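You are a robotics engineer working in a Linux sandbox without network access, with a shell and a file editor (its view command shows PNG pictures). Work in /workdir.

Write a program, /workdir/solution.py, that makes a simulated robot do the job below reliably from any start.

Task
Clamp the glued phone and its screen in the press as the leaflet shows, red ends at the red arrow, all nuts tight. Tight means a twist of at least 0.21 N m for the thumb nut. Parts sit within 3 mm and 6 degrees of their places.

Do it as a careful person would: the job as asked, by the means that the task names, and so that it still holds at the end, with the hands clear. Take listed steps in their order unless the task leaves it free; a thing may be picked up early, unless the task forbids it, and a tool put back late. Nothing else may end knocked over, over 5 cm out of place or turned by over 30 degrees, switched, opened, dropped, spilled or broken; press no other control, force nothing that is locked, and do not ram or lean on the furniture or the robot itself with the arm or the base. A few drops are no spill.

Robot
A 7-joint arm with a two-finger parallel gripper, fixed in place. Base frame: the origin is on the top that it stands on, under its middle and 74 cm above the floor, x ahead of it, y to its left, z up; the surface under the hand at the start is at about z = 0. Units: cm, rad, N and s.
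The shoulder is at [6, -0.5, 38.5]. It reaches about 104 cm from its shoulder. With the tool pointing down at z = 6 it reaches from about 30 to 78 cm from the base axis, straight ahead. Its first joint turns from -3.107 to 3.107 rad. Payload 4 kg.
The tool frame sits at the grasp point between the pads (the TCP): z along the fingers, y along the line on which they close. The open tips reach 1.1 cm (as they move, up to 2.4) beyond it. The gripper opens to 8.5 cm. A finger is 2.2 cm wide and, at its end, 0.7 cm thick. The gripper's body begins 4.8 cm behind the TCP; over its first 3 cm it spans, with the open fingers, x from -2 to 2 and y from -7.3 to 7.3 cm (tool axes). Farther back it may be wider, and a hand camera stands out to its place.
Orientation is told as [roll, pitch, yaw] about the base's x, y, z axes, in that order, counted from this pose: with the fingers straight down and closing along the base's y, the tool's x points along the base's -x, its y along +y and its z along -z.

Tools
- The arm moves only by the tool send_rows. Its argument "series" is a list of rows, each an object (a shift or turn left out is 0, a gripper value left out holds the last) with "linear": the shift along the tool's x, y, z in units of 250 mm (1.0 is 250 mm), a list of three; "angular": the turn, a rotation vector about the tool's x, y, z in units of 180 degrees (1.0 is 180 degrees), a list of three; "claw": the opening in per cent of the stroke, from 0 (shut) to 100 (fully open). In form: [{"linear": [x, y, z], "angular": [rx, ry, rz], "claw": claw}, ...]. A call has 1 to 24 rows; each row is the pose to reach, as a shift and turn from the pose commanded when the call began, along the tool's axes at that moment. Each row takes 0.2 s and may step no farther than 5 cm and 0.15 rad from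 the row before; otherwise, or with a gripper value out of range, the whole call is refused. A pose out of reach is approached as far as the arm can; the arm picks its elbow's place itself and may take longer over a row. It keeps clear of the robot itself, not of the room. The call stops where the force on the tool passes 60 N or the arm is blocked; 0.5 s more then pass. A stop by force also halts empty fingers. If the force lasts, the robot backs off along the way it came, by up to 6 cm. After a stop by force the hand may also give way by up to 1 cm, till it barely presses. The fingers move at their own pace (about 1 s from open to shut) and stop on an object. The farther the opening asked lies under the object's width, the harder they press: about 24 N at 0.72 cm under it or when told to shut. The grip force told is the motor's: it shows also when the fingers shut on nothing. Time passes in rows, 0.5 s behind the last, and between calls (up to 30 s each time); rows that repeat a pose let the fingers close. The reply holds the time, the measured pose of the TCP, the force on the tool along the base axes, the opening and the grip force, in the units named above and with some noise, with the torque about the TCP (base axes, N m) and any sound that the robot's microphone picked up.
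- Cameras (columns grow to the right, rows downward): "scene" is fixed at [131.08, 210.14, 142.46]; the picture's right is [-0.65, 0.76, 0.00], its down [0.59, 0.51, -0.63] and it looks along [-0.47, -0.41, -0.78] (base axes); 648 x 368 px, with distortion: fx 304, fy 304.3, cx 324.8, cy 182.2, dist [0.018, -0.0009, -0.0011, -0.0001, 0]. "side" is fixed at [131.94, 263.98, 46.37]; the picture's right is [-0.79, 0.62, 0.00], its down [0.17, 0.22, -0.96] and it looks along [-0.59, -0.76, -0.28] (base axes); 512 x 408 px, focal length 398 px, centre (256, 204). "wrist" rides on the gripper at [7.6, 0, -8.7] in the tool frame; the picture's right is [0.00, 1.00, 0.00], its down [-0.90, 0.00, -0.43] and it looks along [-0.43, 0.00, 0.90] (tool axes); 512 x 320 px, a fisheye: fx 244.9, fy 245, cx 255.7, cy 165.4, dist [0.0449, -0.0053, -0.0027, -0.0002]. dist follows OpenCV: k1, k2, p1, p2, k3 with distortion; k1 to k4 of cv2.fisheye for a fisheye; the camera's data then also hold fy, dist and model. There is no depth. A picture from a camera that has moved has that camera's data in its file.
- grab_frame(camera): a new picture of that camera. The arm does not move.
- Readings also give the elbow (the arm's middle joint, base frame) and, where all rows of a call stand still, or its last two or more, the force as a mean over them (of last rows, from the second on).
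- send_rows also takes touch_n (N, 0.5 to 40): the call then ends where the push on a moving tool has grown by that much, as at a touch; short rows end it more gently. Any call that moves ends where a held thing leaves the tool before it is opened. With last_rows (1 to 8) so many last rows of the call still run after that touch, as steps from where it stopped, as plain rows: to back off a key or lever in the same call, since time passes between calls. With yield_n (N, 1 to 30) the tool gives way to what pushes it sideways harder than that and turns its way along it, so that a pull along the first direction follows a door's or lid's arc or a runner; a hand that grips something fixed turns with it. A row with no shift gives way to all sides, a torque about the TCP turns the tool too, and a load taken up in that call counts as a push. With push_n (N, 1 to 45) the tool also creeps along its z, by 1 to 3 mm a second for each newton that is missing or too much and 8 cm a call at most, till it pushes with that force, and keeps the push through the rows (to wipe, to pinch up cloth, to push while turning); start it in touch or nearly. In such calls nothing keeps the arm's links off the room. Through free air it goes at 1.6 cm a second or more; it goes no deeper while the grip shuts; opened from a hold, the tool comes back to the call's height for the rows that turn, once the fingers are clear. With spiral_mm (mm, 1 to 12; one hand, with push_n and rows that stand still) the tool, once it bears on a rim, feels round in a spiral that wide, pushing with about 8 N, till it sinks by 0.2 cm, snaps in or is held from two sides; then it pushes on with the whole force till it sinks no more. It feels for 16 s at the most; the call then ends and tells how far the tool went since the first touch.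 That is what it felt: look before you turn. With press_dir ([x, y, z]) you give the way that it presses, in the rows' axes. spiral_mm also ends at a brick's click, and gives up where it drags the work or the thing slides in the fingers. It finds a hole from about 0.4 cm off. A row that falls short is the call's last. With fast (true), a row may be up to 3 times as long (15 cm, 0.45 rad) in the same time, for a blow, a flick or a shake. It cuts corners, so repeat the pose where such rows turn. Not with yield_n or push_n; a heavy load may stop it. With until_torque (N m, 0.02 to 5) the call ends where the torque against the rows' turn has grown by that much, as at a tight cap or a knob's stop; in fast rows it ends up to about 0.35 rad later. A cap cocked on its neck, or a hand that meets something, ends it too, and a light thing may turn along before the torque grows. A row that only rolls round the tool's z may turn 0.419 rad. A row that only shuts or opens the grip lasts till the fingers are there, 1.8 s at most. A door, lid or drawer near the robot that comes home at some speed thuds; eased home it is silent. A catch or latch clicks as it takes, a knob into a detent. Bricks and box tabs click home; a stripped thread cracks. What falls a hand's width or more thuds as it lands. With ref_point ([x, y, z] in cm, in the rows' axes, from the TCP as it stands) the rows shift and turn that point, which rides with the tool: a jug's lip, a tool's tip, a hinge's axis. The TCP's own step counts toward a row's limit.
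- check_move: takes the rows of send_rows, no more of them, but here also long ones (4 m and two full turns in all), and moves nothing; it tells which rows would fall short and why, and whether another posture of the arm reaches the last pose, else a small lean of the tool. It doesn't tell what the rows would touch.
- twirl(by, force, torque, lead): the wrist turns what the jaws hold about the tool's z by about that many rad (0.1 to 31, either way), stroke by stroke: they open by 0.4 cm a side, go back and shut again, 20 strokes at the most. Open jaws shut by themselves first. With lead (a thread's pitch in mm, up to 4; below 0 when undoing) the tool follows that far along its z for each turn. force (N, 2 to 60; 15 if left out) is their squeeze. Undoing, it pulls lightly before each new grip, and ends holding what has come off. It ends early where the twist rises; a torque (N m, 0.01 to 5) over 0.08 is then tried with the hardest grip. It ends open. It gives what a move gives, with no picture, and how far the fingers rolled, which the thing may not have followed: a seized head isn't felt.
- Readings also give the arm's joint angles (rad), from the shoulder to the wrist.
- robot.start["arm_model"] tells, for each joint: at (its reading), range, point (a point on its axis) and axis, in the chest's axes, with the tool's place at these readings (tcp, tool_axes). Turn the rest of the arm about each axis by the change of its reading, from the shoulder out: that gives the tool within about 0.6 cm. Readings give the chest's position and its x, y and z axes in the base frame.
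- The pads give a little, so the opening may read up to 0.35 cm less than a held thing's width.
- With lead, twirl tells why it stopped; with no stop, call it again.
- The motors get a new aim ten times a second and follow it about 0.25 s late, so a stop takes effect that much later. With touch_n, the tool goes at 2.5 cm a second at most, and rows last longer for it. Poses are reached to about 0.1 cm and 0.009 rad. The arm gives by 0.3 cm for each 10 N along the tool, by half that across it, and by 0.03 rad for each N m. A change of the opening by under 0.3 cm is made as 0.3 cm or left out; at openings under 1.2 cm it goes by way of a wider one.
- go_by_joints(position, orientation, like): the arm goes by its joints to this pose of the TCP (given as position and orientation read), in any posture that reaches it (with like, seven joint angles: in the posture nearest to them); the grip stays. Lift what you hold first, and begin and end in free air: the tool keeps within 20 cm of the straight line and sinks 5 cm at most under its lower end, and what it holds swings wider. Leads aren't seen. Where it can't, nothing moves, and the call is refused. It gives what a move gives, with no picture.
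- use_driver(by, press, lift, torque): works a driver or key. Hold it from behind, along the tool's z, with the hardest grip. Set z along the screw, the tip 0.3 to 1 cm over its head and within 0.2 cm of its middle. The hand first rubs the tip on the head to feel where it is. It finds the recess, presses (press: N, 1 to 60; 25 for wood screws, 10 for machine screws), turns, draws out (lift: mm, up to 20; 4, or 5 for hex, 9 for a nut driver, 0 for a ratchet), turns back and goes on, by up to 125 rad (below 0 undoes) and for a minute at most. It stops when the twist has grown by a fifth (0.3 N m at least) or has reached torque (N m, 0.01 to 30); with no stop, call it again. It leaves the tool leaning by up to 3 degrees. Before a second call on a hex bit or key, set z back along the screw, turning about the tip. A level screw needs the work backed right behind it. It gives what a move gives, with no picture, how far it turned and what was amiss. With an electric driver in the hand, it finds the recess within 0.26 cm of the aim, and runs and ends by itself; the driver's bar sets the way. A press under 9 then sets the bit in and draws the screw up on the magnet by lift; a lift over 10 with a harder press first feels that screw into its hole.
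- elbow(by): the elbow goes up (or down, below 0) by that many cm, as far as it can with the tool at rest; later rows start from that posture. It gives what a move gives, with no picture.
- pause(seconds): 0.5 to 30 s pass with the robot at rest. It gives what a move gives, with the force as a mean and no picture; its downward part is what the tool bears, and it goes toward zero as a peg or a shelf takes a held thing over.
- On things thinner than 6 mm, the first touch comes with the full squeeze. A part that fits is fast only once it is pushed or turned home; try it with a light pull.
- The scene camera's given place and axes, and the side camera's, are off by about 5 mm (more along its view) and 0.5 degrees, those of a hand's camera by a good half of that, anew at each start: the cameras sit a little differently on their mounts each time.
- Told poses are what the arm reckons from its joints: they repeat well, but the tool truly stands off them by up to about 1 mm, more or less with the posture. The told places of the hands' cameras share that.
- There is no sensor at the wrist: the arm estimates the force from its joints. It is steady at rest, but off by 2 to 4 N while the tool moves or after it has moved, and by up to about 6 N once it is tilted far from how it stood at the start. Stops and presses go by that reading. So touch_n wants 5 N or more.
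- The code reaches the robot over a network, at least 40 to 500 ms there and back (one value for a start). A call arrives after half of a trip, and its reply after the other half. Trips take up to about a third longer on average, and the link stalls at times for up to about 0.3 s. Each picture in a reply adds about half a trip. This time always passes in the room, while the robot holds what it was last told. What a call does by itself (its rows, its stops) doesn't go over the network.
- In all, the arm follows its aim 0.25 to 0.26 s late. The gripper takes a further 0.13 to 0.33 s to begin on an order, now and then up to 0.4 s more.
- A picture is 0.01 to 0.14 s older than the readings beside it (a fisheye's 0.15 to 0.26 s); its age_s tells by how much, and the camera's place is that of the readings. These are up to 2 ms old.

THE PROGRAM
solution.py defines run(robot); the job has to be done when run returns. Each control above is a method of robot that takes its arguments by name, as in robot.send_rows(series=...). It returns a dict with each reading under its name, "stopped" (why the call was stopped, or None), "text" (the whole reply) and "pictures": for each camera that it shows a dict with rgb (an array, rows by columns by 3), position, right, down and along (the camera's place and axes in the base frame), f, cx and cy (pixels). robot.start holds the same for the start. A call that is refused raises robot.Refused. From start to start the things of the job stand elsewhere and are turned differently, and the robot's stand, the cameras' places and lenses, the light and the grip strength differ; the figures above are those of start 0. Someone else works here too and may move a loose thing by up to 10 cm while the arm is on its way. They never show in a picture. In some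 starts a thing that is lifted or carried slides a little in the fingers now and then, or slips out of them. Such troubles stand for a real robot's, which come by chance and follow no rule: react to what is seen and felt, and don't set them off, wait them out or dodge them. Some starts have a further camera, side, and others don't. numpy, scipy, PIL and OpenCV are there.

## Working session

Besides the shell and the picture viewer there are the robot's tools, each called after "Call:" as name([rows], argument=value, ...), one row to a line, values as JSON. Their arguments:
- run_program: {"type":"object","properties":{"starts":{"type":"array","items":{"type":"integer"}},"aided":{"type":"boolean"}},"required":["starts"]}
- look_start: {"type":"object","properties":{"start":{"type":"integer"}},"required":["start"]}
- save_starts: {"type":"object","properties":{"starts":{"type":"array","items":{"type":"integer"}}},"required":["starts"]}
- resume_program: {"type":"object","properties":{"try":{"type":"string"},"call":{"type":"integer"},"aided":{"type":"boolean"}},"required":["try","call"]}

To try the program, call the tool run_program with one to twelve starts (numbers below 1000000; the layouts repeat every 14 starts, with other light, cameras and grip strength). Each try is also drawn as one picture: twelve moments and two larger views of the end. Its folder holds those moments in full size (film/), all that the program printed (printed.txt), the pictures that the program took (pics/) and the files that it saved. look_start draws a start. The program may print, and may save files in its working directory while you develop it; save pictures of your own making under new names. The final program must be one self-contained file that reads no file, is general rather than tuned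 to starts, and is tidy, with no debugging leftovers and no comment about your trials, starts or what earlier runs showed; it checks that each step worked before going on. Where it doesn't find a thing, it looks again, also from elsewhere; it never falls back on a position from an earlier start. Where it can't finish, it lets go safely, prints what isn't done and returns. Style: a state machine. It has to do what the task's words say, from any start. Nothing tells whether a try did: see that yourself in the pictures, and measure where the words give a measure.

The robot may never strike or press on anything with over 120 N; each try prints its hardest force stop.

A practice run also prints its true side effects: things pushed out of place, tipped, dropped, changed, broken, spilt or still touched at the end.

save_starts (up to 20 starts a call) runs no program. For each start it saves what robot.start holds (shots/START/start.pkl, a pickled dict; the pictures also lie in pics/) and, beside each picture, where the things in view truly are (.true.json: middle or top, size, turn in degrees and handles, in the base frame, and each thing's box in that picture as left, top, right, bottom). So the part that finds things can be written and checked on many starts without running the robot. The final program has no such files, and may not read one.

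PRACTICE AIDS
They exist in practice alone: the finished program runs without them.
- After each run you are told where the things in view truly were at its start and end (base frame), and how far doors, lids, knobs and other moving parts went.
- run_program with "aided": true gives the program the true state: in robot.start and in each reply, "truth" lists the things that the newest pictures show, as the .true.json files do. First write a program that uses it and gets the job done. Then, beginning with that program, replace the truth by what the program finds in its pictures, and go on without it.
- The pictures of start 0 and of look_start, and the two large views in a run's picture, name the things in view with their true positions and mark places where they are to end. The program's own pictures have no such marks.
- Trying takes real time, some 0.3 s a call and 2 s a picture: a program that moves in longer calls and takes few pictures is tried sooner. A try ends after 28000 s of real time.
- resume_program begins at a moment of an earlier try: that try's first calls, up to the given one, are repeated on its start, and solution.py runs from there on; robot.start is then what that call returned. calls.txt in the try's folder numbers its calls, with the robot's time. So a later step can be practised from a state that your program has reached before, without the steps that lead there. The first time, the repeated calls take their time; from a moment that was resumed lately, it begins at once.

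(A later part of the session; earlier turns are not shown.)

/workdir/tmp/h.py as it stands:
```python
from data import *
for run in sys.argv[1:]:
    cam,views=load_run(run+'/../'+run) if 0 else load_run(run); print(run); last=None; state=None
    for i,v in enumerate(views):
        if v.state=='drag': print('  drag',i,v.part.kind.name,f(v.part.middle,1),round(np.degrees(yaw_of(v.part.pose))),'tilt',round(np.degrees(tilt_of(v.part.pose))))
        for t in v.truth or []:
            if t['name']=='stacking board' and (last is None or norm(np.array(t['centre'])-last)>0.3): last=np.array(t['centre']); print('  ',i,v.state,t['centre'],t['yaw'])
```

```bash
cd /workdir; grep -h FLIPPED runs/021*/log.txt; ./py tmp/h.py 021_start15 021_start23 021_start25; cat tw; grep -E "twirl|^TIGHTEN|SETBACK" runs/021_start18/log.txt | sed -E "s/\{'by': ([0-9.]{4})[0-9]*, 'force': 20, 'torque': ([0-9.]+), 'lead': 1.25\}/\1 T\2/; s/the twist at the wrist rose to the torque asked for/FIRM/; s/F \[[^]]*\] op [0-9.]+//" | cut -c1-105; awk '/^SLIDE/{p=1} /^TAKE/{p=0} p' runs/021_start18/log.txt | grep -E "touch_n': 40|fit"| cut -c1-150
```

```text
FLIPPED [0.49, 0.61, 0.02, 1.69, -0.01, -0.6, 1.87]
UNFLIPPED [0.5, 0.61, 0.04, 1.69, -0.03, 0.5, 1.89]
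FLIPPED [1.09, 0.65, 0.62, 1.74, -0.51, -0.62, -2.09]
UNFLIPPED [1.12, 0.66, 0.66, 1.74, -0.56, 0.51, -2.05]
FLIPPED [0.3, 0.59, -0.02, 1.73, 0.01, -0.6, 1.97]
UNFLIPPED [0.3, 0.59, -0.03, 1.73, 0.02, 0.5, 1.96]
021_start15
   4 survey [63.3, 51.7, 0.6] -149.0
  drag 35 pad [77.2, 49.1, 1.4] 144 tilt 8
  drag 39 pad [77.2, 46.0, 1.1] 148 tilt 6
021_start23
   4 survey [71.5, 44.8, 0.6] -151.0
  drag 33 pad [81.8, 40.0, 1.5] 104 tilt 8
   34 examine [70.3, 44.5, 0.6] -153.0
  drag 37 pad [75.1, 36.4, 1.1] 108 tilt 7
   39 examine [67.0, 43.9, 0.6] -159.0
021_start25
   4 survey [81.5, 32.0, 0.6] -146.0
  drag 35 pad [94.9, 28.0, 0.8] 141 tilt 2
#!/bin/sh
# tw RUN [from]: twirls with joints
sed -n "/${2:-.}/,\$p" /workdir/runs/$1*/log.txt | grep -E "twirl|move cost|^(REACH|UNSCREW|AFTER|TIGHTEN|FINISH)" | sed -e "s/'by': //; s/'force': 20, 'torque'://; s/, 'lead': -*1.25//; s/12.566370614359172/4pi/; s/the twist at the wrist rose to the torque asked for/FIRM/; s/the arm has no room for the strokes/NOROOM/; s/, /,/g; s/twirl //; s/ t [0-9]* \[[^]]*\] F \[[^]]*\]//" | cut -c1-170
AFTER_SETBACK #369 bush left 5 (636s) stopped in row 9: the held thing left the tool; the commanded pose 
  #464 twirl 12.5 T0.15 t 920 [35.07, 31.69, 9.75]   12.566 6 [0.12, -0.16, 0.13] [0.01, -0.007, -3.016] 
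  #468 twirl 12.5 T0.15 t 984 [35.03, 31.68, 9.72]   12.566 6 [-0.16, -0.13, 0.05] [0.011, -0.014, -3.016
  #472 twirl 12.1 T0.15 t 1036 [35.09, 31.68, 9.58]   12.13 5 [-0.24, -0.29, 0.08] [0.016, 0.005, 0.557] 
  #503 twirl 12.5 T0.15 t 1138 [31.29, 11.88, 9.59]   12.566 5 [-0.06, -0.25, -0.07] [0.011, 0.007, 0.129
  #507 twirl 12.5 T0.15 t 1200 [31.33, 11.89, 9.77]   12.566 5 [-0.15, -0.06, 0.05] [0.012, 0.013, 0.127]
  #511 twirl 12.5 T0.15 t 1264 [31.31, 11.84, 9.59]   12.566 5 [-0.11, -0.08, 0.01] [0.012, 0.03, 0.117] 
  #542 twirl 12.5 T0.15 t 1383 [42.25, 26.13, 9.75]   12.566 6 [-0.2, -0.15, 0.05] [0.017, 0.002, 1.69] [
  #546 twirl 12.5 T0.15 t 1445 [42.23, 26.16, 9.72]   12.566 6 [-0.22, -0.04, 0.03] [0.003, -0.024, 1.681
  #550 twirl 8.48 T0.15 t 1493 [42.2, 26.15, 9.42]   8.482 5 [-0.15, -0.11, 0.04] [-0.005, -0.011, 2.618]
  #582 twirl 12.5 T0.15 t 1602 [24.09, 17.33, 9.72]   12.566 5 [-0.22, -0.35, 0.1] [0.0, -0.024, -2.486] 
  #586 twirl 12.5 T0.15 t 1658 [24.16, 17.33, 9.8]   12.566 5 [-0.17, 0.0, -0.05] [0.011, 0.011, 0.647] [
  #590 twirl 12.5 T0.15 t 1724 [24.17, 17.38, 9.46]   12.566 5 [-0.1, 0.0, 0.1] [-0.009, 0.014, 0.654] [0
TIGHTEN #593  left 0 (2004s)
  #600 twirl 6.28 T0.4 t 1781 [35.12, 31.66, 9.2]   6.283 5 [0.02, -0.15, -0.03] [0.005, 0.0, 0.979] [1.2
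  #613 twirl 6.28 T0.4 t 1820 [31.35, 11.91, 9.25]  FIRM 0.035 2 [-0.04, -0.07, 0.13] [0.0, -0.005, 0.691
  #624 twirl 7.08 T0.4 t 1870 [42.24, 26.19, 9.51]  FIRM 4.712 4 [-0.19, -0.07, -0.12] [0.0, 0.01, 1.797]
  #635 twirl 6.28 T0.4 t 1911 [24.09, 17.36, 9.28]  FIRM 1.03 3 [0.05, -0.11, -0.04] [0.0, -0.007, -0.717
TIGHTEN #638  left 0 (2324s)
  #647 twirl 6.28 T0.4 t 1980 [35.01, 31.62, 9.5]  FIRM 4.206 6 [0.01, 0.03, 0.05] [0.007, 0.001, -2.915]
  #658 twirl 6.28 T0.4 t 2044 [31.26, 11.83, 9.23]   6.283 5 [-0.18, -0.02, -0.05] [-0.002, -0.004, -2.66
  #668 twirl 6.28 T0.4 t 2086 [42.23, 26.15, 9.47]  FIRM 3.508 4 [-0.18, -0.37, -0.07] [-0.004, -0.005, 3
  #679 twirl 6.28 T0.4 t 2113 [24.15, 17.32, 9.26]  FIRM 0.192 2 [-0.08, 0.18, 0.03] [0.002, 0.0, 3.142] 
TIGHTEN #682  left 0 (2690s)
  #691 twirl 6.28 T0.4 t 2143 [35.04, 31.6, 9.49]  FIRM 0.175 2 [-0.04, 0.1, 0.09] [-0.002, 0.002, 0.995]
  #703 twirl 6.28 T0.4 t 2202 [31.27, 11.84, 9.17]   6.283 5 [-0.15, 0.11, 0.03] [-0.011, 0.005, -2.295] 
  #713 twirl 6.28 T0.4 t 2228 [42.21, 26.15, 9.25]  FIRM 0.035 2 [-0.12, -0.07, 0.01] [-0.004, 0.0, 2.337
  #725 twirl 6.28 T0.4 t 2293 [24.13, 17.35, 9.22]  FIRM 4.032 5 [-0.12, 0.14, 0.05] [0.004, -0.002, -0.8
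TIGHTEN #728  left 0 (2959s)
  #736 twirl 6.28 T0.4 t 2319 [35.14, 31.6, 9.44]  FIRM 0.192 2 [-0.31, 0.03, 0.12] [0.001, -0.003, 2.555
  #748 twirl 6.28 T0.4 t 2354 [31.23, 11.82, 9.5]  FIRM 0.035 2 [0.0, 0.17, 0.09] [-0.002, -0.007, 0.757]
  #760 twirl 6.28 T0.4 t 2387 [42.18, 26.17, 9.26]  FIRM 0.035 2 [-0.1, -0.04, 0.09] [0.0, -0.002, 2.344]
  #771 twirl 6.28 T0.4 t 2444 [24.14, 17.32, 9.22]  FIRM 4.014 4 [0.05, -0.11, 0.01] [0.004, 0.011, -0.91
TIGHTEN #774  left 0 (3159s)
  #782 twirl 6.28 T0.4 t 2504 [35.11, 31.63, 9.44]  FIRM 2.461 6 [-0.27, 0.04, 0.01] [0.0, -0.007, -3.131
  #793 twirl 6.28 T0.4 t 2563 [31.28, 11.79, 9.27]  FIRM 5.445 5 [-0.04, -0.02, 0.05] [-0.005, 0.002, -1.
  #803 twirl 6.28 T0.4 t 2622 [42.16, 26.19, 9.2]   6.283 5 [-0.1, -0.07, 0.07] [-0.009, -0.002, 2.417] [
  #814 twirl 6.28 T0.4 t 2675 [24.09, 17.3, 9.26]   6.283 3 [0.06, -0.15, 0.03] [-0.005, 0.007, -2.73] [0
TIGHTEN #817  left 0 (3506s)
  #826 twirl 6.28 T0.4 t 2745 [35.09, 31.66, 9.47]   6.283 6 [-0.24, 0.14, 0.0] [-0.002, -0.005, 1.082] [
  #838 twirl 6.28 T0.4 t 2782 [31.24, 11.84, 9.28]  FIRM 0.035 2 [-0.16, -0.11, 0.04] [-0.003, 0.0, 0.763
  #849 twirl 6.28 T0.4 t 2847 [42.24, 26.17, 9.23]   6.283 5 [-0.2, 0.02, 0.03] [0.004, 0.004, 2.414] [0.
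  #860 twirl 6.28 T0.4 t 2898 [24.15, 17.4, 9.37]   6.283 3 [0.11, -0.15, -0.07] [0.002, 0.01, -2.718] [0
TIGHTEN #863  left 0 (3852s)
  #872 twirl 6.28 T0.4 t 2927 [35.06, 31.59, 9.43]  FIRM 0.192 2 [-0.01, 0.0, 0.04] [0.002, 0.0, 1.007] [
  #884 twirl 6.28 T0.4 t 2964 [31.29, 11.89, 9.44]  FIRM 0.035 2 [-0.19, -0.05, 0.05] [-0.002, 0.0, 0.771
  #895 twirl 6.28 T0.4 t 3038 [42.25, 26.12, 9.45]   6.283 6 [0.03, 0.0, -0.06] [-0.002, -0.002, 2.401] [
  #906 twirl 6.28 T0.4 t 3100 [23.96, 17.23, 9.38]   6.283 5 [0.07, 0.05, -0.04] [-0.002, 0.004, -2.524] 
TIGHTEN #909  left 0 (4148s)
  #917 twirl 6.28 T0.4 t 3173 [35.14, 31.6, 9.48]   6.283 8 [-0.24, -0.11, -0.01] [-0.002, -0.009, 2.688]
  #929 twirl 6.28 T0.4 t 3207 [31.34, 11.95, 9.28]  FIRM 0.035 2 [-0.09, 0.07, 0.1] [-0.004, 0.0, 0.78] [
  #940 twirl 6.28 T0.4 t 3263 [42.27, 26.14, 9.26]  FIRM 2.461 5 [-0.33, -0.06, -0.04] [0.0, 0.002, 3.107
  #950 twirl 6.28 T0.4 t 3312 [24.12, 17.32, 9.21]   6.283 3 [-0.07, -0.13, 0.0] [-0.005, -0.002, -2.709]
TIGHTEN #953  left 0 (4479s)
  #962 twirl 6.28 T0.4 t 3379 [35.09, 31.6, 9.42]   6.283 6 [-0.05, -0.06, -0.07] [0.0, 0.003, 1.103] [1.
  #974 twirl 6.28 T0.4 t 3416 [31.29, 11.91, 9.33]  FIRM 0.035 2 [-0.11, -0.11, 0.17] [0.002, -0.004, 0.7
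  #985 twirl 6.28 T0.4 t 3452 [42.29, 26.07, 9.41]  FIRM 0.175 2 [-0.07, 0.08, 0.05] [0.0, -0.002, 2.316]
  #996 twirl 6.28 T0.4 t 3508 [24.02, 17.38, 9.26]  FIRM 3.84 4 [-0.16, -0.05, 0.0] [0.002, -0.001, -0.28
TIGHTEN #999  left 0 (4735s)
  fit base v91x1 s=0.97 d=[-0.02, 0.17, 0.01] r=[0.0, 0.0, -0.1] z=0.02 err [0.02, -0.02, 0.02] yaw -0.1 tilt 0.0/0
  #422 send_rows {'touch_n': 40} t 787 [33.02, 21.43, 8.44] F [-8.0, -14.0, 0.0] op 3.17 
  #424 send_rows {'touch_n': 40} t 790 [33.72, 22.39, 8.45] F [-8.0, -10.0, -1.0] op 3.17 
```

```bash
cd /workdir; wc -l dev/src/*.py; cat dev/src/80_job.py
```

```text
   34 dev/src/00_head.py
  139 dev/src/10_geometry.py
  145 dev/src/20_robot.py
  173 dev/src/30_arm.py
  127 dev/src/40_camera.py
  101 dev/src/45_fit.py
   52 dev/src/50_room.py
  288 dev/src/55_things.py
  226 dev/src/60_bench.py
  269 dev/src/70_plan.py
  485 dev/src/80_job.py
 2039 total
# ---------------------------------------------------------------------------- the job

THREAD_PITCH = 1.25  # mm
SNUG, TIGHT = 0.15, 0.4  # N m; tight is over the 0.21 asked for by more than the arm's own friction
NUT_ON, NUT_DOWN = 7.5, 6.75  # heights of a nut's underside: where the thread begins, and on the bush
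NUT_PLAY = 1.2  # the fingers roll less than this on a nut that is tight already
MOST_ROUNDS = 9
PATIENCE = 70  # so many states may pass without a step being done


@dataclass
class Step:
    """A part goes to a seat in the base's frame; from the entry height on, pegs, posts or a hole guide it."""
    kind: Kind
    seat: np.ndarray
    entry: float


@dataclass
class Turning:
    """A nut, posed in the base's frame, is to be turned until it takes the torque."""
    nut: Thing
    torque: float
    stalls: int = 0  # so many times in a row it has not come down
    misses: int = 0  # so many times in a row it was not to be seen


def leaflet_steps():
    layers = ((PAD, 1.4), (PHONE, 2.4), (SCREEN, 3.1), (PAD, 3.35))
    return ([Step(PEG, shift([x, y, 0.4]), BASE_TOP) for x, y in HOLES]
            + [Step(kind, shift(Z * height), 4.2) for kind, height in layers]
            + [Step(PLATE, shift(Z * 4.35), POST_TOP)]
            + [Step(BUSH, shift([x, y, 5.35]), POST_TOP) for x, y in POSTS]
            + [Step(NUT, shift([x, y, NUT_ON]), POST_TOP) for x, y in POSTS])


class Job:
    """The state machine. Each state is a method that returns the next one, or None at the end."""

    def __init__(self, robot):
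        self.arm = Arm(robot)
        self.bench = Bench(self.arm)
        self.planner = Planner(self.arm, self.bench)
        self.steps = leaflet_steps()
        self.views = []  # the pictures of the survey
        self.part = None  # the loose part that is being fetched
        self.move = Move()  # where the hand works, or is to work next
        self.exit = None  # where the hand has to go back to before it may travel
        self.doubts = []  # places that have to be looked at before the work goes on
        self.turnings = []  # the nuts to be turned next, each with its torque
        self.rounds = 0  # of tightening
        self.holding = 0  # so many nuts in a row were found tight
        self.leeway = 4.4  # so far the press may still be slid
        self.effort = self.setbacks = 0  # since the last step was done

    def run(self):
        state = self.survey
        while state:
            self.effort += 1
            try:
                state = state() if self.effort < PATIENCE else self.give_up()
            except (Trouble, self.arm.robot.Refused) as trouble:
                state = self.after_setback(trouble)

    def after_setback(self, trouble):
        print(f'Setback: {trouble}.')
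        self.setbacks += 1
        if isinstance(trouble, Dropped):
            self.bench.held = None
            self.doubts.append(self.arm.pose[:3, 3])
        elif self.move:
            self.doubts.append(self.move.tool[:3, 3])
            if not isinstance(trouble, Moved):
                self.planner.failed.append(self.move.tool)
        return self.recover

    @property
    def step(self):
        return self.steps[0]

    def seat_of(self, part):
        """The seat that the part is to go to now; None if it is not its turn."""
        return self.step.seat if self.steps and part.kind is self.step.kind else None

    def is_seated(self, part):
        """Whether the part lies in the seat of this step; a nut may be anywhere on the thread."""
        seat = self.bench.base.pose @ self.step.seat
        return any(part.lies_at(shift(-depth * Z) @ seat) for depth in ((0, 0.6) if part.kind is NUT else (0,)))

    def enter_in_press(self):
        step = self.steps.pop(0)
        self.bench.seated.append(Thing(step.kind, step.seat))
        if step.kind is NUT:
            self.turnings.append(Turning(self.bench.seated[-1], SNUG))

    def step_done(self):
        self.effort, self.setbacks, self.planner.failed = 0, 0, []
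        return self.choose

    def approach(self):
        """Travels to where the way to the planned work begins."""
        self.arm.travel(self.move.joints, self.bench.airspace())
        self.exit = self.arm.pose[:3, 3]

    def back_out(self):
        if self.exit is not None:
            self.arm.glide(shift(self.exit - self.arm.pose[:3, 3]) @ self.arm.pose, 1.0)
        self.exit = None

    def advance(self, target):
        if self.arm.glide(target, 0.5, touch_n=10):
            raise Trouble('the hand met something on its way')

    def sight(self, views):
        """Measures the part that the hand is going for; returns whether it still lies as the plan has it."""
        part, planned = self.part, copy.copy(self.part)
        if not (self.bench.follow(part, views[-1:]) and self.bench.follow(part, views)):
            raise Moved(f'the {part.kind.name} is not where it was')
        return norm(part.middle - planned.middle) < 1.2 and norm(rotation_of(invert(planned.pose) @ part.pose)) < 0.3

    def sees_hold(self, view):
        """Whether the picture shows how the part sits in the fingers."""
        kind = self.bench.held.kind
        if self.arm.opening < kind.width - 0.6:
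            raise Dropped(f'the {kind.name} has left the fingers')
        return self.bench.follow_held(view)

    def let_go(self):
        kind, self.bench.held = self.bench.held.kind, None
        self.arm.grip(kind.width + RELEASE_BY)
        self.back_out()

    # ---- finding things

    def survey(self):
        """Looks the table over from high up, for the room and the large things."""
        arm, bench = self.arm, self.bench
        arm.glide(shift(Z * max(0, 38 - arm.pose[2, 3])) @ arm.pose)
        self.views = bench.look_over(bench.look_around(), 11)
        bench.calibrate(self.views)
        bench.take_stock(FIXTURES, self.views, bench.table)
        return self.calibrate

    def calibrate(self):
        """Measures the base and the camera from close by, and then finds the parts in all the pictures."""
        bench = self.bench
        close = [bench.look_at(bench.base.middle, distance, yaw_of(bench.base.pose) + side * math.pi / 2)
                 for side, distance in enumerate((30, 20, 22, 20))]
        bench.calibrate(close)
        bench.take_stock(FIXTURES + PARTS, self.views + close, bench.table)
        self.views = []
        return self.search if any(bench.missing(kind) for kind in PARTS) else self.choose

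    def search(self):
        """Looks the whole table over again, from other places, for what is missing."""
        bench = self.bench
        self.effort += 10
        views = bench.look_over([], 8)
        if not bench.follow_press(views):
            bench.find_press(views)
        bench.take_stock(FIXTURES, views, bench.table)
        bench.take_stock(PARTS, views, bench.table, fallen=True)
        return self.choose

    def recover(self):
        """Backs away from where something went wrong. What the hand still holds is tried again or, in turn, set aside."""
        if self.views or not self.bench.every(BASE):
            self.bench.things, self.effort = [], self.effort + 10
            return self.survey
        move, self.move = self.move, Move()
        try:
            if move and self.exit is not None and not self.bench.held:
                self.arm.grip(move.opening)
            self.back_out()
        finally:
            self.exit = None
        if self.bench.held:
            return self.carry if self.setbacks % 2 else self.park
        return self.choose if self.doubts else self.search

    def examine(self):
        """Looks closely at a place in doubt, from three sides."""
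        bench, place, self.move = self.bench, self.doubts.pop() * (1, 1, 0), Move()
        bearing = math.atan2(*(place - self.arm.kinematics.shoulder)[1::-1])
        views = [bench.look_at(place, distance, bearing + side) for distance, side in ((26, -1.2), (36, 0), (26, 1.2))]
        bench.review(views, Solid(shift(place), (22, 22, 20)))
        return self.choose

    # ---- fetching a part

    def choose(self):
        """Picks the part for the next step and a way to take it. What has strayed into the press comes first."""
        bench, planner = self.bench, self.planner
        if self.doubts:
            return self.examine
        if self.turnings:
            return self.reach_nut
        if not self.steps:
            return self.finish if self.holding >= len(POSTS) else self.tighten
        for part in bench.every(self.step.kind):
            if self.is_seated(part):
                bench.things.remove(part)
                self.enter_in_press()
                return self.step_done()
        strays = [part for part in bench.every(*PARTS) if ground(part.middle, [bench.base]) > 0]
        if self.step.kind is NUT and not strays:
            self.move = planner.sliding(self.leeway)
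            if self.move:
                return self.slide_press
        parts = sorted(strays or bench.every(self.step.kind), key=lambda part: abs(self.arm.radius(part.middle) - HANDY))
        if not parts:
            return self.search
        for self.part in parts:
            self.move = planner.picking(self.part, self.seat_of(self.part))
            if self.move.cost < TOWING_COST:
                return self.take
        for self.part in parts:
            self.move = planner.towing(self.part) if self.part.kind in FLATS else planner.nudging(self.part)
            if self.move:
                return self.drag
        self.doubts.append(self.part.middle)
        self.effort += 15
        raise Trouble(f'there is no way to take the {self.part.kind.name}')

    def drag(self):
        """Draws a part that cannot be taken where it lies to a better place."""
        arm, part, move = self.arm, self.part, self.move
        touch = invert(part.pose) @ move.tool
        arm.grip(move.opening)
        self.approach()
        if not self.sight([self.bench.look()]):
            self.back_out()
            return self.choose
        self.advance(shift(0.1 * move.way) @ part.pose @ touch)
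        if move.presses:
            arm.glide(shift(-0.6 * Z) @ part.pose @ touch, 0.15, touch_n=5)
            arm.press(7)
            arm.glide(shift(move.pull) @ arm.pose, 0.4, **arm.pressing(7))
        else:
            self.advance(part.pose @ touch)
            arm.grip(min(move.opening, part.kind.width - 0.3))
            self.advance(shift(move.pull + 0.1 * Z) @ arm.pose)
            arm.grip(move.opening)
        arm.glide(shift(Z) @ arm.pose)
        self.exit = self.exit + move.pull
        self.back_out()
        self.doubts.append(part.middle + move.pull)
        return self.choose

    def take(self):
        """Closes in on the part, measuring it twice on the way, grips it and lifts it."""
        arm, bench, part, move = self.arm, self.bench, self.part, self.move
        grasp = invert(part.pose) @ move.tool
        arm.grip(move.opening)
        self.approach()
        views = []
        for share in (0.4, 0.15):
            views.append(bench.look())
            if not self.sight(views):
                self.back_out()
                return self.choose
            self.advance(shift(share * move.way) @ part.pose @ grasp)
        target = part.pose @ grasp
        arm.glide(target, 0.3, touch_n=8)
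        if not arm.is_at(target, 0.35):
            raise Trouble('the fingers met something')
        arm.grip(part.kind.width - 1.0)
        if abs(arm.opening - part.kind.width + 0.1) > 0.35:
            raise Trouble(f'the fingers missed the {part.kind.name}')
        bench.things.remove(part)
        bench.held = Thing(part.kind, invert(grasp))
        self.back_out()
        return self.carry

    def carry(self):
        """Brings the part over its seat, if this grip allows that."""
        held = self.bench.held
        if not self.sees_hold(self.bench.look()) or self.seat_of(held) is None:
            return self.park
        self.move = self.planner.seating(held, self.step.seat)
        if self.move.cost > PARKING_COST:
            return self.park
        self.approach()
        return self.seat

    def park(self):
        """Sets the part down on the table, to be taken anew from there."""
        arm, bench, held = self.arm, self.bench, self.bench.held
        self.move = self.planner.parking(held, self.seat_of(held))
        if not self.move:
            self.effort += 15
            raise Trouble(f'there is no place to set the {held.kind.name} down')
        goal = self.move.tool @ held.pose
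        self.approach()
        self.sees_hold(bench.look())
        self.advance(shift(Z) @ goal @ invert(held.pose))
        arm.glide(shift(-0.1 * Z) @ goal @ invert(held.pose), 0.15, touch_n=6)
        bench.things.append(Thing(held.kind, arm.pose @ held.pose).on_table())
        self.let_go()
        return self.choose

    # ---- putting it in the press

    def seat(self):
        """Lowers the part to its seat, measuring it and the base twice on the way."""
        arm, bench, step, held = self.arm, self.bench, self.step, self.bench.held
        goal, planned = invert(bench.base.pose) @ self.move.tool @ held.pose, held.middle

        def tool_at(height):
            return shift(Z * height) @ bench.base.pose @ goal @ invert(held.pose)

        def is_down():
            return arm.pose[2, 3] - tool_at(0)[2, 3] < (0.5 if step.kind in FLATS else 0.3)

        entry = step.entry - step.seat[2, 3]
        for clearance in (1.0, 0.5):
            view = bench.look()
            if not self.sees_hold(view) or norm(held.middle - planned) > 0.4:
                self.back_out()
                return self.carry
            if not bench.follow_press([view]):
                raise Trouble('the base is not where it was')
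            self.advance(tool_at(entry + clearance))
        arm.glide(tool_at(0.05 if step.kind in FLATS else -0.2), 0.15, touch_n=6 if step.kind.is_round else 10)
        if step.kind.is_round:
            arm.press(6)
            if not is_down():
                arm.feel_for_hole()
        self.sees_hold(bench.look())
        if not is_down():
            raise Trouble(f'the {step.kind.name} does not go down to its seat')
        if step.kind is NUT:
            bench.held = None
            self.enter_in_press()
            return self.screw
        self.let_go()
        return self.confirm

    def confirm(self):
        """Checks that the part has stayed in its seat."""
        bench, view = self.bench, self.bench.look()
        bench.follow_press([view])
        part = Thing(self.step.kind, bench.base.pose @ self.step.seat)
        bench.things.append(part)
        if not (bench.follow(part, [view]) and self.is_seated(part)):
            raise Trouble(f'the {part.kind.name} does not show in its seat')
        return self.choose

    # ---- the nuts

    def slide_press(self):
        """Slides the press a little, by the plate's knob, because the hand has no room to turn a nut where it stands."""
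        arm, bench, move = self.arm, self.bench, self.move
        grasp = invert(bench.base.pose) @ move.tool
        arm.grip(move.opening)
        self.approach()
        if not bench.follow_press([bench.look()]):
            raise Trouble('the base is not where it was')
        self.advance(bench.base.pose @ grasp)
        arm.grip(PLATE.width - 1.0)
        start = arm.pose
        try:
            arm.glide(shift(move.pull) @ start, 0.3, touch_n=40)
        finally:
            went = (arm.pose - start)[:3, 3] * (1, 1, 0)
            bench.base.pose, self.exit, self.leeway = shift(went) @ bench.base.pose, self.exit + went, self.leeway - norm(went)
        arm.grip(move.opening)
        self.back_out()
        self.doubts.append(bench.base.middle)
        return self.choose

    def sees_nut(self, nut, view):
        """Measures how far down its post the nut is; returns whether the picture shows it there."""
        base, place = self.bench.base, nut.pose[:3, 3] * (1, 1, 0)
        fits = [fit(NUT.outlines[:1], base.pose @ shift(place + height * Z), [view], (0.05, 0.05, 0.4, 0, 0, 0), reach=0.5)
                for height in (nut.pose[2, 3], NUT_ON, NUT_DOWN)]
        pose, support = max(fits, key=lambda pair: pair[1])
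        if support > 0.5:
            nut.pose = shift(place + (invert(base.pose) @ pose)[2, 3] * Z)
        return support > 0.5

    def check_nut(self, turning):
        """Looks at the nut that is being turned. A fresh one that stays out of sight has to be found and put on again."""
        bench, view = self.bench, self.bench.look()
        bench.follow_press([view])
        turning.misses = 0 if self.sees_nut(turning.nut, view) else turning.misses + 1
        if turning.misses > 2 and turning.torque == SNUG:
            bench.seated.remove(self.turnings.pop(0).nut)
            self.steps.insert(0, Step(NUT, shift([*turning.nut.pose[:2, 3], NUT_ON]), POST_TOP))
        if turning.misses:
            raise Trouble('the nut does not show on its post')

    def round_nut(self, nut):
        """The tool's pose with the fingers round the nut: leaning as planned, and rolled as it is now."""
        upright = self.move.tool @ about(Z, yaw_of(invert(self.move.tool) @ self.arm.pose))
        tips = apply(upright, [tip_reach(NUT.width) * Z])[0]
        return shift((self.bench.base.pose @ nut.pose)[:3, 3] + NUT.tip_height * Z - tips) @ upright

    def reach_nut(self):
        """Brings the open fingers round the nut that is to be turned."""
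        turning = self.turnings[0]
        self.move = self.planner.turning(Thing(NUT, self.bench.base.pose @ turning.nut.pose))
        if not self.move:
            self.effort += 15
            raise Trouble('a nut is out of reach')
        self.arm.grip(self.move.opening)
        self.approach()
        self.check_nut(turning)
        self.advance(self.round_nut(turning.nut))
        return self.screw

    def screw(self):
        """Runs the nut down to its bush, or gives it one more turn at the most: the plate would tilt under a single nut."""
        turning = self.turnings[0]
        nut, height = turning.nut, turning.nut.pose[2, 3]
        turns = np.clip(10 * (height - NUT_DOWN) / THREAD_PITCH, 1, 2)
        firm, rolled = self.arm.twirl(2 * math.pi * turns, turning.torque, THREAD_PITCH)
        holds = firm and turning.torque == TIGHT and rolled < NUT_PLAY
        self.holding *= holds
        self.check_nut(turning)
        if nut.pose[2, 3] < NUT_DOWN + (0.35 if firm else 0.15):
            self.holding += holds
            self.turnings.pop(0)
            self.back_out()
            return self.step_done()
        turning.stalls = turning.stalls + 1 if nut.pose[2, 3] > height - 0.06 else 0
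        self.arm.glide(self.round_nut(nut), 0.3)
        return self.unscrew if turning.stalls > 2 else self.screw

    def unscrew(self):
        """Turns a nut that does not go on back by a turn and presses it on anew, so that it may find its thread."""
        arm, turning = self.arm, self.turnings[0]
        turning.stalls = 0
        self.effort += 5
        arm.twirl(-2 * math.pi, TIGHT, -THREAD_PITCH)
        arm.grip(NUT.width - 1.0)
        arm.press(6)
        arm.grip(self.move.opening)
        self.check_nut(turning)
        arm.glide(self.round_nut(turning.nut), 0.3)
        return self.screw

    def tighten(self):
        """Has the nuts tightened crosswise. That goes on, round after round, until none of them gives any more."""
        self.rounds += 1
        if self.rounds > MOST_ROUNDS:
            return self.give_up
        self.turnings = [Turning(nut, TIGHT) for nut in self.bench.in_press(NUT)]
        return self.choose

    # ---- the end

    def finish(self):
        """Draws the hand well back and checks, from as many sides as it takes, that all the nuts are down."""
        bench, self.move = self.bench, Move()
        unseen = bench.in_press(NUT)
        for bearing in self.arm.random.uniform(0, math.pi) + np.array([0, 2, 1, 3]) * math.pi / 2:
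            view = bench.look_at(bench.base.middle, 30, bearing)
            if bench.follow_press([view]):
                unseen = [nut for nut in unseen if not (self.sees_nut(nut, view) and nut.pose[2, 3] < NUT_DOWN + 0.4)]
            if not unseen:
                print('Done: the press is assembled and all four nuts are tight.')
                return None
        self.effort += 20
        raise Trouble('not all the nuts show down on their posts')

    def give_up(self):
        """Lets go safely, draws the hand back and says what is left to do."""
        arm, bench = self.arm, self.bench
        with contextlib.suppress(Trouble, arm.robot.Refused):
            self.recover()
            if bench.held:
                self.park()
        with contextlib.suppress(Trouble, arm.robot.Refused):
            if bench.held:
                self.exit = arm.pose[:3, 3]
                arm.glide(shift(-arm.pose[2, 3] * Z) @ arm.pose, 0.3, touch_n=6)
                self.let_go()
        left = [f'putting in a {step.kind.name}' for step in self.steps]
        left += ['tightening the nuts'] * (self.holding < len(POSTS))
        print('Not done:', ', '.join(left + ['the final check']) + '.')


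def run(robot):
    Job(robot).run()
```

```bash
cd /workdir; cat dev/src/00_head.py dev/src/20_robot.py dev/src/30_arm.py; ls dev; ls; cat tw lg
```

```text
"""Clamps a glued phone and its screen in the repair press, in the leaflet's order.

The wrist camera surveys the table and measures every part before it is taken and before it
is set down. Lengths are in cm, angles in rad, and poses are 4 x 4 matrices in the base frame.
"""
import contextlib
import copy
import heapq
import itertools
import math
from dataclasses import dataclass
from functools import cached_property

import cv2
import numpy as np
from scipy.optimize import linprog
from scipy.spatial.transform import Rotation

X, Y, Z = np.eye(3)
SIGNS = np.array(list(itertools.product((-1, 1), repeat=3)))


class Trouble(Exception):
    """A step did not work out; the state machine decides how to go on."""


class Dropped(Trouble):
    """The held part has left the fingers."""


class Moved(Trouble):
    """A part no longer lies where it was seen."""


# ---------------------------------------------------------------------------- the robot's body

STROKE = 8.52
STAND = [
    Solid.span((-9.1, 11.9), (-13, 21.5), (7, 10)),
    Solid.rod(0, 0, (0, 7), 12),
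    Solid.rod(6, 0, (10, 43), 4.7),
    Solid.rod(-6, 17, (10, 11.5), 4.5),
    Solid.rod(-6, 17, (10, 88), 2.6),
    Solid.rod(-3.5, 19, (77, 89), 7),
]


def tip_reach(opening):
    """How far the finger tips stand out beyond the TCP."""
    return float(np.interp(opening, (0, 1.72, 3.44, 5.12, 6.85, 8.53), (2.39, 2.4, 2.31, 2.06, 1.68, 1.08)))


def finger_solids(opening):
    inner, tip = opening / 2, tip_reach(opening)
    links = [(1.1, inner, inner + 0.7, tip - 3.75, tip),
             (0.8, inner, inner + 1.3, tip - 4.0, tip - 0.55),
             (1.55, inner, inner + 2.0, tip - 5.0, tip - 3.7),
             (2.0, inner * 0.8, min(7.7, inner + 3.6), tip - 6.0, tip - 4.3),
             (2.0, inner * 0.5, min(7.7, inner + 5.0), -5.6, tip - 5.6)]
    return [Solid.span((-x, x), (side * y0, side * y1), (z0, z1)) for x, y0, y1, z0, z1 in links for side in (-1, 1)]


PALM = [
    Solid.span((-2.2, 2.2), (-7.5, 7.5), (-10.5, -5.0)),
    Solid.rod(0, 0, (-18, -8.5), 4.5),
    Solid.span((-6.0, -3), (-2.2, 2.2), (-12.7, -8.3)),
    Solid.span((3.7, 10.4), (-2.3, 2.3), (-13.2, -8.2)),
    Solid.span((3.5, 8.6), (-5, 5), (-17.8, -13.9)),
]


def finger_tips(opening):
    return np.vstack([solid.corners() for solid in finger_solids(opening)[:2]])


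def hand_height(tools, opening):
    """How high the hand is at its lowest, the finger tips apart."""
    corners = np.vstack([solid.corners() for solid in finger_solids(opening)[4:] + PALM])
    return (tools[:, 2, :3] @ corners.T).min(1) + tools[:, 2, 3]


class Kinematics:
    """The seven joints as screws, with a shoulder-elbow-wrist formula to start the solving from."""

    def __init__(self, start):
        model = start['arm_model']
        chest = shift(start['chest position'])
        chest[:3, :3] = Rotation.from_matrix(np.array(start['chest axes']).T).as_matrix()
        tool = shift(model['tcp'])
        tool[:3, :3] = Rotation.from_matrix(np.array(model['tool_axes']).T).as_matrix()
        self.low, self.high = np.array(model['range']).T
        self.axes, self.points = unit(np.array(model['axis'])) @ chest[:3, :3].T, apply(chest, model['point'])
        self.tool = chest @ tool
        self.tool, self.axes, self.points = self.forward(-np.array(model['at']))
        self.shoulder = np.r_[self.points[0, :2], self.points[1, 2]]
        self.lengths = np.diff([*self.points[1::2, 2], self.tool[2, 3]])

    def forward(self, joints):
        """The tool's pose, and each joint's axis and a point on it."""
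        pose, axes, points = shift(np.zeros(joints.shape[:-1] + (3,))), [], []
        for axis, point, angle in zip(self.axes, self.points, np.moveaxis(joints, -1, 0)):
            axes.append(pose[..., :3, :3] @ axis)
            points.append(pose[..., :3, :3] @ point + pose[..., :3, 3])
            screw = np.zeros((4, 4))
            screw[:3, :3] = np.cross(np.eye(3), axis)
            screw[:3, 3] = np.cross(point, axis)
            angle = np.asarray(angle)[..., None, None]
            pose = pose @ (np.eye(4) + np.sin(angle) * screw + (1 - np.cos(angle)) * (screw @ screw))
        return pose @ self.tool, np.stack(axes, -2), np.stack(points, -2)

    def posture(self, tools, swivel):
        """Rough joint angles, with the elbow swung out by swivel."""
        upper, lower, hand = self.lengths
        wrist = tools[:, :3, 3] - hand * tools[:, :3, 2] - self.shoulder
        elbow = np.arccos(np.clip((norm(wrist) ** 2 - upper ** 2 - lower ** 2) / (2 * upper * lower), -1, 0.99))
        lean = np.arccos(unit(wrist)[:, 2]) - np.arctan2(lower * np.sin(elbow), upper + lower * np.cos(elbow))
        arm = turn(unit(wrist) * np.reshape(swivel, (-1, 1))) @ about(Z, np.arctan2(wrist[:, 1], wrist[:, 0])) @ about(Y, lean)
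        rest = np.swapaxes((arm @ about(Y, elbow))[:, :3, :3], 1, 2) @ tools[:, :3, :3] @ self.tool[:3, :3].T

        def split(m):
            return np.arctan2(m[:, 1, 2], m[:, 0, 2]), np.arccos(np.clip(m[:, 2, 2], -1, 1)), np.arctan2(m[:, 2, 1], -m[:, 2, 0])

        (a, b, c), (d, e, f) = split(arm), split(rest)
        return np.stack([a, b, -c, elbow, -d, e, -f], -1)

    def solve(self, tools, joints, steps=4, spare=0.05):
        """Joint angles for the tool poses, starting from those given, and which of them reach."""
        for step in range(steps + 1):
            joints = np.clip(joints, self.low + spare, self.high - spare)
            poses, axes, points = self.forward(joints)
            error = np.concatenate([tools[..., :3, 3] - poses[..., :3, 3], 30 * rotation_of(tools @ invert(poses))], -1)
            if step < steps:
                columns = np.concatenate([np.cross(axes, poses[..., None, :3, 3] - points), 30 * axes], -1)
                gram = np.swapaxes(columns, -1, -2) @ columns + np.eye(6)
                change = (columns @ np.linalg.solve(gram, error[..., None]))[..., 0]
                joints = joints + change / np.maximum(1, np.abs(change).max(-1, keepdims=True) / 0.4)
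        return joints, norm(error) < 0.15

    def beads(self, joints):
        """Spheres that cover the upper arm, the forearm and the wrist."""
        tools, _, points = self.forward(joints)
        knots = np.stack([points[..., 1, :], points[..., 3, :], points[..., 5, :], tools[..., :3, 3] - 18 * tools[..., :3, 2]], -2)
        places = np.r_[np.linspace(0.45, 1, 6), np.linspace(1, 2, 8)[1:], np.linspace(2, 3, 4)[1:]]
        radii = np.interp(places, (0.45, 1, 1.4, 2, 3), (5.5, 7.5, 5.2, 6.2, 4.8))
        return np.maximum(1 - np.abs(places[:, None] - np.arange(4)), 0) @ knots, radii


class Space:
    """Tells how near the hand, with what it holds, and the arm come to the things around."""

    def __init__(self, kinematics, solids, opening, load=()):
        self.kinematics, self.solids = kinematics, solids
        self.hand = finger_solids(opening) + PALM + list(load)
        self.hand_beads = np.vstack([solid.beads(2.5) for solid in self.hand])
        self.thin = np.vstack([solid.beads(0.8 if solid.radius else 2.5) for solid in solids if max(solid.half) < 25])

    def hand_gap(self, tools, far=4.0):
        """The least distance, up to far, for each tool pose."""
        gaps = np.full(len(tools), far)
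        centres = tools[:, :3, 3] - 5 * tools[:, :3, 2]
        beads = apply(tools, self.hand_beads[:, :3])
        for solid in self.solids:
            near = solid.distance(centres) < 17 + far
            if near.any() and solid.extent[:2].max() > 1.2:
                gaps[near] = np.minimum(gaps[near], (solid.distance(beads[near]) - self.hand_beads[:, 3]).min(1))
        index, bead = np.nonzero(norm(centres[:, None] - self.thin[:, :3]) < 17 + far)
        local = np.einsum('nji,nj->ni', tools[index, :3, :3], self.thin[bead, :3] - tools[index, :3, 3])
        for solid in self.hand:
            np.minimum.at(gaps, index, solid.distance(local) - self.thin[bead, 3])
        return gaps

    def arm_gap(self, joints):
        beads, radii = self.kinematics.beads(joints)
        return np.min([(solid.distance(beads) - radii).min(-1) for solid in self.solids if max(solid.half) > 1.2], axis=0)

    def gap(self, joints):
        return np.minimum(self.hand_gap(self.kinematics.forward(joints)[0]), self.arm_gap(joints))


# ---------------------------------------------------------------------------- motion

UPRIGHT_TOOL = np.diag([-1.0, 1.0, -1.0, 1.0])
SWIVELS = (0, 0.4, -0.4, 0.8, -0.8, 1.2, -1.2)
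LEAST_BEND = 0.22  # of the wrist, which is singular when straight
LONGEST_SWING = (0.7,) * 6 + (2.0,)  # for each joint, in one call
MAST_BEARING = 2.1  # the first joint does not get the arm past the camera mast


def is_usable(joints):
    return (joints[..., 5] > LEAST_BEND) & (joints[..., 0] < MAST_BEARING)


class Arm:
    """Moves the robot and keeps its latest readings."""

    def __init__(self, robot):
        self.robot = robot
        self.kinematics = Kinematics(robot.start)
        self.random = np.random.default_rng(0)
        self.note(robot.start)

    def note(self, reply, may_stop=False):
        """Takes over a reply's readings; returns why the call was stopped, where a stop is in order."""
        self.pose = shift(reply['position']) @ turn(Rotation.from_euler('xyz', reply['orientation']).as_rotvec()) @ UPRIGHT_TOOL
        self.joints = np.array(reply['joint angles'])
        self.opening = reply['opening']
        stopped = reply.get('stopped')
        if stopped and 'left the tool' in stopped:
            raise Dropped(stopped)
        if stopped and not may_stop:
            raise Trouble(stopped)
        return stopped

    def radius(self, points):
        """The level distance from the shoulder."""
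        return norm((points - self.kinematics.shoulder)[..., :2])

    def is_at(self, target, within=0.6):
        return norm(self.pose[:3, 3] - target[:3, 3]) < within

    def rest(self, seconds=0.5):
        self.note(self.robot.pause(seconds=seconds))

    def send(self, poses, opening=None, **options):
        claw = {} if opening is None else {'claw': float(np.clip(100 * opening / STROKE, 0, 100))}
        rows = [{'linear': (step[:3, 3] / 25).tolist(), 'angular': (rotation_of(step) / math.pi).tolist(), **claw}
                for step in invert(self.pose) @ np.asarray(poses)]
        return self.note(self.robot.send_rows(series=rows, **options), may_stop=bool(options))

    def glide(self, target, stride=1.5, **options):
        """Moves the tool straight to the target; returns whether a touch, if one was asked for, ended the move."""
        for _ in range(2):
            step = invert(self.pose) @ target
            count = math.ceil(max(norm(step[:3, 3]) / stride, norm(rotation_of(step)) / 0.08, 1))
            poses = between(self.pose, target, np.arange(1, count + 1) / count)
            if any(self.send(poses[first:first + 24], **options) for first in range(0, count, 24)):
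                return True
            if 'push_n' in options or self.is_at(target):
                return False
            self.rest(1.0)
            if self.is_at(target):
                return False
        raise Trouble('the arm fell short')

    def grip(self, opening):
        self.send([self.pose] * 2, opening)

    def pressing(self, force):
        """The options that make a call push straight down."""
        return {'push_n': force, 'press_dir': (-self.pose[2, :3]).tolist()}

    def press(self, force):
        self.send([self.pose] * 4, **self.pressing(force))

    def feel_for_hole(self):
        self.send([self.pose] * 3, spiral_mm=4, **self.pressing(10))

    def twirl(self, angle, torque, lead):
        """Turns what is between the fingers; returns whether the torque was reached, and how far they rolled."""
        reply = self.robot.twirl(by=float(angle), force=20, torque=torque, lead=lead)
        firm = 'torque asked for' in (reply.get('stopped') or '')
        self.note(reply, may_stop=firm or angle < 0)
        return firm, reply['fingers rolled']

    def postures(self, tools, space, spare=0.05):
        """The handiest posture for each tool pose and its cost, which is infinite where there is none."""
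        every, swivel = np.repeat(tools, len(SWIVELS), 0), np.tile(SWIVELS, len(tools))
        joints = self.kinematics.posture(every, swivel)
        cost = np.full(len(every), np.inf)
        likely = np.flatnonzero((np.abs(joints) < self.kinematics.high + 0.05).all(1))
        if len(likely):
            joints[likely], reached = self.kinematics.solve(every[likely], joints[likely], spare=spare)
            room = (self.kinematics.high - np.abs(joints[likely])).clip(max=1)
            gap = space.arm_gap(joints[likely])
            strain = 3 * (np.maximum(0, (0.6, 0.3, 0.6, 0.08, 0.9, 0.3, 0.9) - room) ** 2).sum(1) + 0.2 * np.maximum(0, 5 - gap)
            strain += 0.5 * np.abs(swivel[likely]) + 4 * np.maximum(0, 0.5 - joints[likely, 5])
            cost[likely] = np.where(reached & (gap > 0.5) & is_usable(joints[likely]), strain, np.inf)
        cost, joints = cost.reshape(len(tools), -1), joints.reshape(len(tools), -1, 7)
        return joints[np.arange(len(tools)), cost.argmin(1)], cost.min(1)

    def route(self, goal, space):
        """Postures that lead from here to the goal clear of everything, by a lazy search over raised waypoints."""
        kinematics, count = self.kinematics, 60
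        ends = np.array([self.joints, goal])
        end_places, end_gaps = kinematics.forward(ends)[0][:, :3, 3], space.gap(ends)
        share = np.r_[0, 0, 0, 1, 1, 1, self.random.uniform(0, 1, count).round(1)][:, None]
        seeds = ends[0] + share * (ends[1] - ends[0])
        lifts = np.r_[[Z * height for height in (4, 10, 20) * 2], self.random.uniform((-15, -15, 3), (15, 15, 30), (count, 3))]
        tools = shift(lifts) @ kinematics.forward(seeds)[0]
        seeds[6:] += self.random.normal(0, 0.4, (count, 7)) * (0, 0, 1, 0, 1, 0, 0)
        vias = kinematics.solve(tools, seeds, steps=6, spare=0.1)[0]
        nodes = np.r_[ends, vias[is_usable(vias) & (space.gap(vias) > min(*end_gaps, 2.0))]]
        places = kinematics.forward(nodes)[0][:, :3, 3]
        lengths = norm((nodes[:, None] - nodes) * (20, 20, 12, 15, 8, 8, 3)) + norm(places[:, None] - places) + 6

        def is_free(a, b):
            path = np.linspace(nodes[a], nodes[b], int(lengths[a, b] / 2.2) + 2)
            away = norm(kinematics.forward(path)[0][:, None, :3, 3] - end_places)
            return (space.gap(path) >= np.minimum(1.8, (end_gaps - 0.15 + 0.1 * away).min(1))).all()

        queue, done = [(lengths[0, 1], 0.0, [0])], set()
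        while queue:
            _, cost, path = heapq.heappop(queue)
            if path[-1] in done or (len(path) > 1 and not is_free(*path[-2:])):
                continue
            if path[-1] == 1:
                return nodes[path]
            done.add(path[-1])
            for node in set(range(len(nodes))) - done:
                total = cost + lengths[path[-1], node]
                heapq.heappush(queue, (total + lengths[node, 1], total, path + [node]))
        return None

    def swing(self, joints):
        """Goes to a posture near by; returns whether the arm got there by its joints, and not just the tool by rows."""
        tools = self.kinematics.forward(np.linspace(self.joints, joints, 4)[1:])[0]
        angles = Rotation.from_matrix((tools[-1] @ UPRIGHT_TOOL)[:3, :3]).as_euler('xyz')
        try:
            self.note(self.robot.go_by_joints(position=tools[-1, :3, 3].tolist(), orientation=angles.tolist(), like=joints.tolist()))
            return True
        except self.robot.Refused:
            for tool in tools:
                self.glide(tool)
            return False

    def unflip(self, space):
        """Bends the wrist, which rows may leave bent the wrong way, back to its usual side; rises first if that needs room."""
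        for _ in range(4):
            path = np.linspace(self.joints, np.r_[self.joints[:5], 0.5, self.joints[6]], 25)[1:]
            raised = shift(8 * Z) @ self.pose
            if space.gap(path).min() > 1:
                self.send(self.kinematics.forward(path)[0])
            elif space.hand_gap(raised[None])[0] > 1:
                self.glide(raised)
            if self.joints[5] > 0:
                return

    def travel(self, goal, space):
        """Goes to a posture on a way that is free."""
        for _ in range(6):
            if self.joints[5] < 0:
                self.unflip(space)
            if (route := self.route(goal, space)) is None:
                continue
            stops = [joints for start, end in zip(route, route[1:])
                     for joints in np.linspace(start, end, math.floor((np.abs(end - start) / LONGEST_SWING).max()) + 2)[1:]]
            if all(self.swing(joints) for joints in filter(is_usable, stops[:-1])):
                self.swing(goal)
                return
        raise Trouble('there is no free way for the arm')


base.py
build.py
cam.py
collect1.py
core.py
data.py
kin.py
layouts.py
mock.py
mont.py
src
src_ctx4
src_ctx5
src_ctx6
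trace.py
x_curve.py
x_flats.py
x_nuts.py
x_torque.py
dev
lg
log.txt
pics
py
res
runs
shots
solution.py
start0
tmp
tw
#!/bin/sh
# tw RUN [from]: twirls with joints
sed -n "/${2:-.}/,\$p" /workdir/runs/$1*/log.txt | grep -E "twirl|move cost|^(REACH|UNSCREW|AFTER|TIGHTEN|FINISH)" | sed -e "s/'by': //; s/'force': 20, 'torque'://; s/, 'lead': -*1.25//; s/12.566370614359172/4pi/; s/the twist at the wrist rose to the torque asked for/FIRM/; s/the arm has no room for the strokes/NOROOM/; s/, /,/g; s/twirl //; s/ t [0-9]* \[[^]]*\] F \[[^]]*\]//" | cut -c1-170
#!/bin/sh
# lg RUN [from-pattern] [to-pattern]: compact log
sed -e 's/; the commanded pose.*//' -e 's/send_rows//' -e 's/the force on the tool changed by as much as was asked/TOUCH/' -e "s/'touch_n': /t/" -e 's/, /,/g' -e 's/-0\.0\([],]\)/0\1/g' -e 's/\.0\([],]\)/\1/g' /workdir/runs/$1*/log.txt | sed -n "/${2:-.}/,/${3:-NEVER}/p" | cut -c1-200
```

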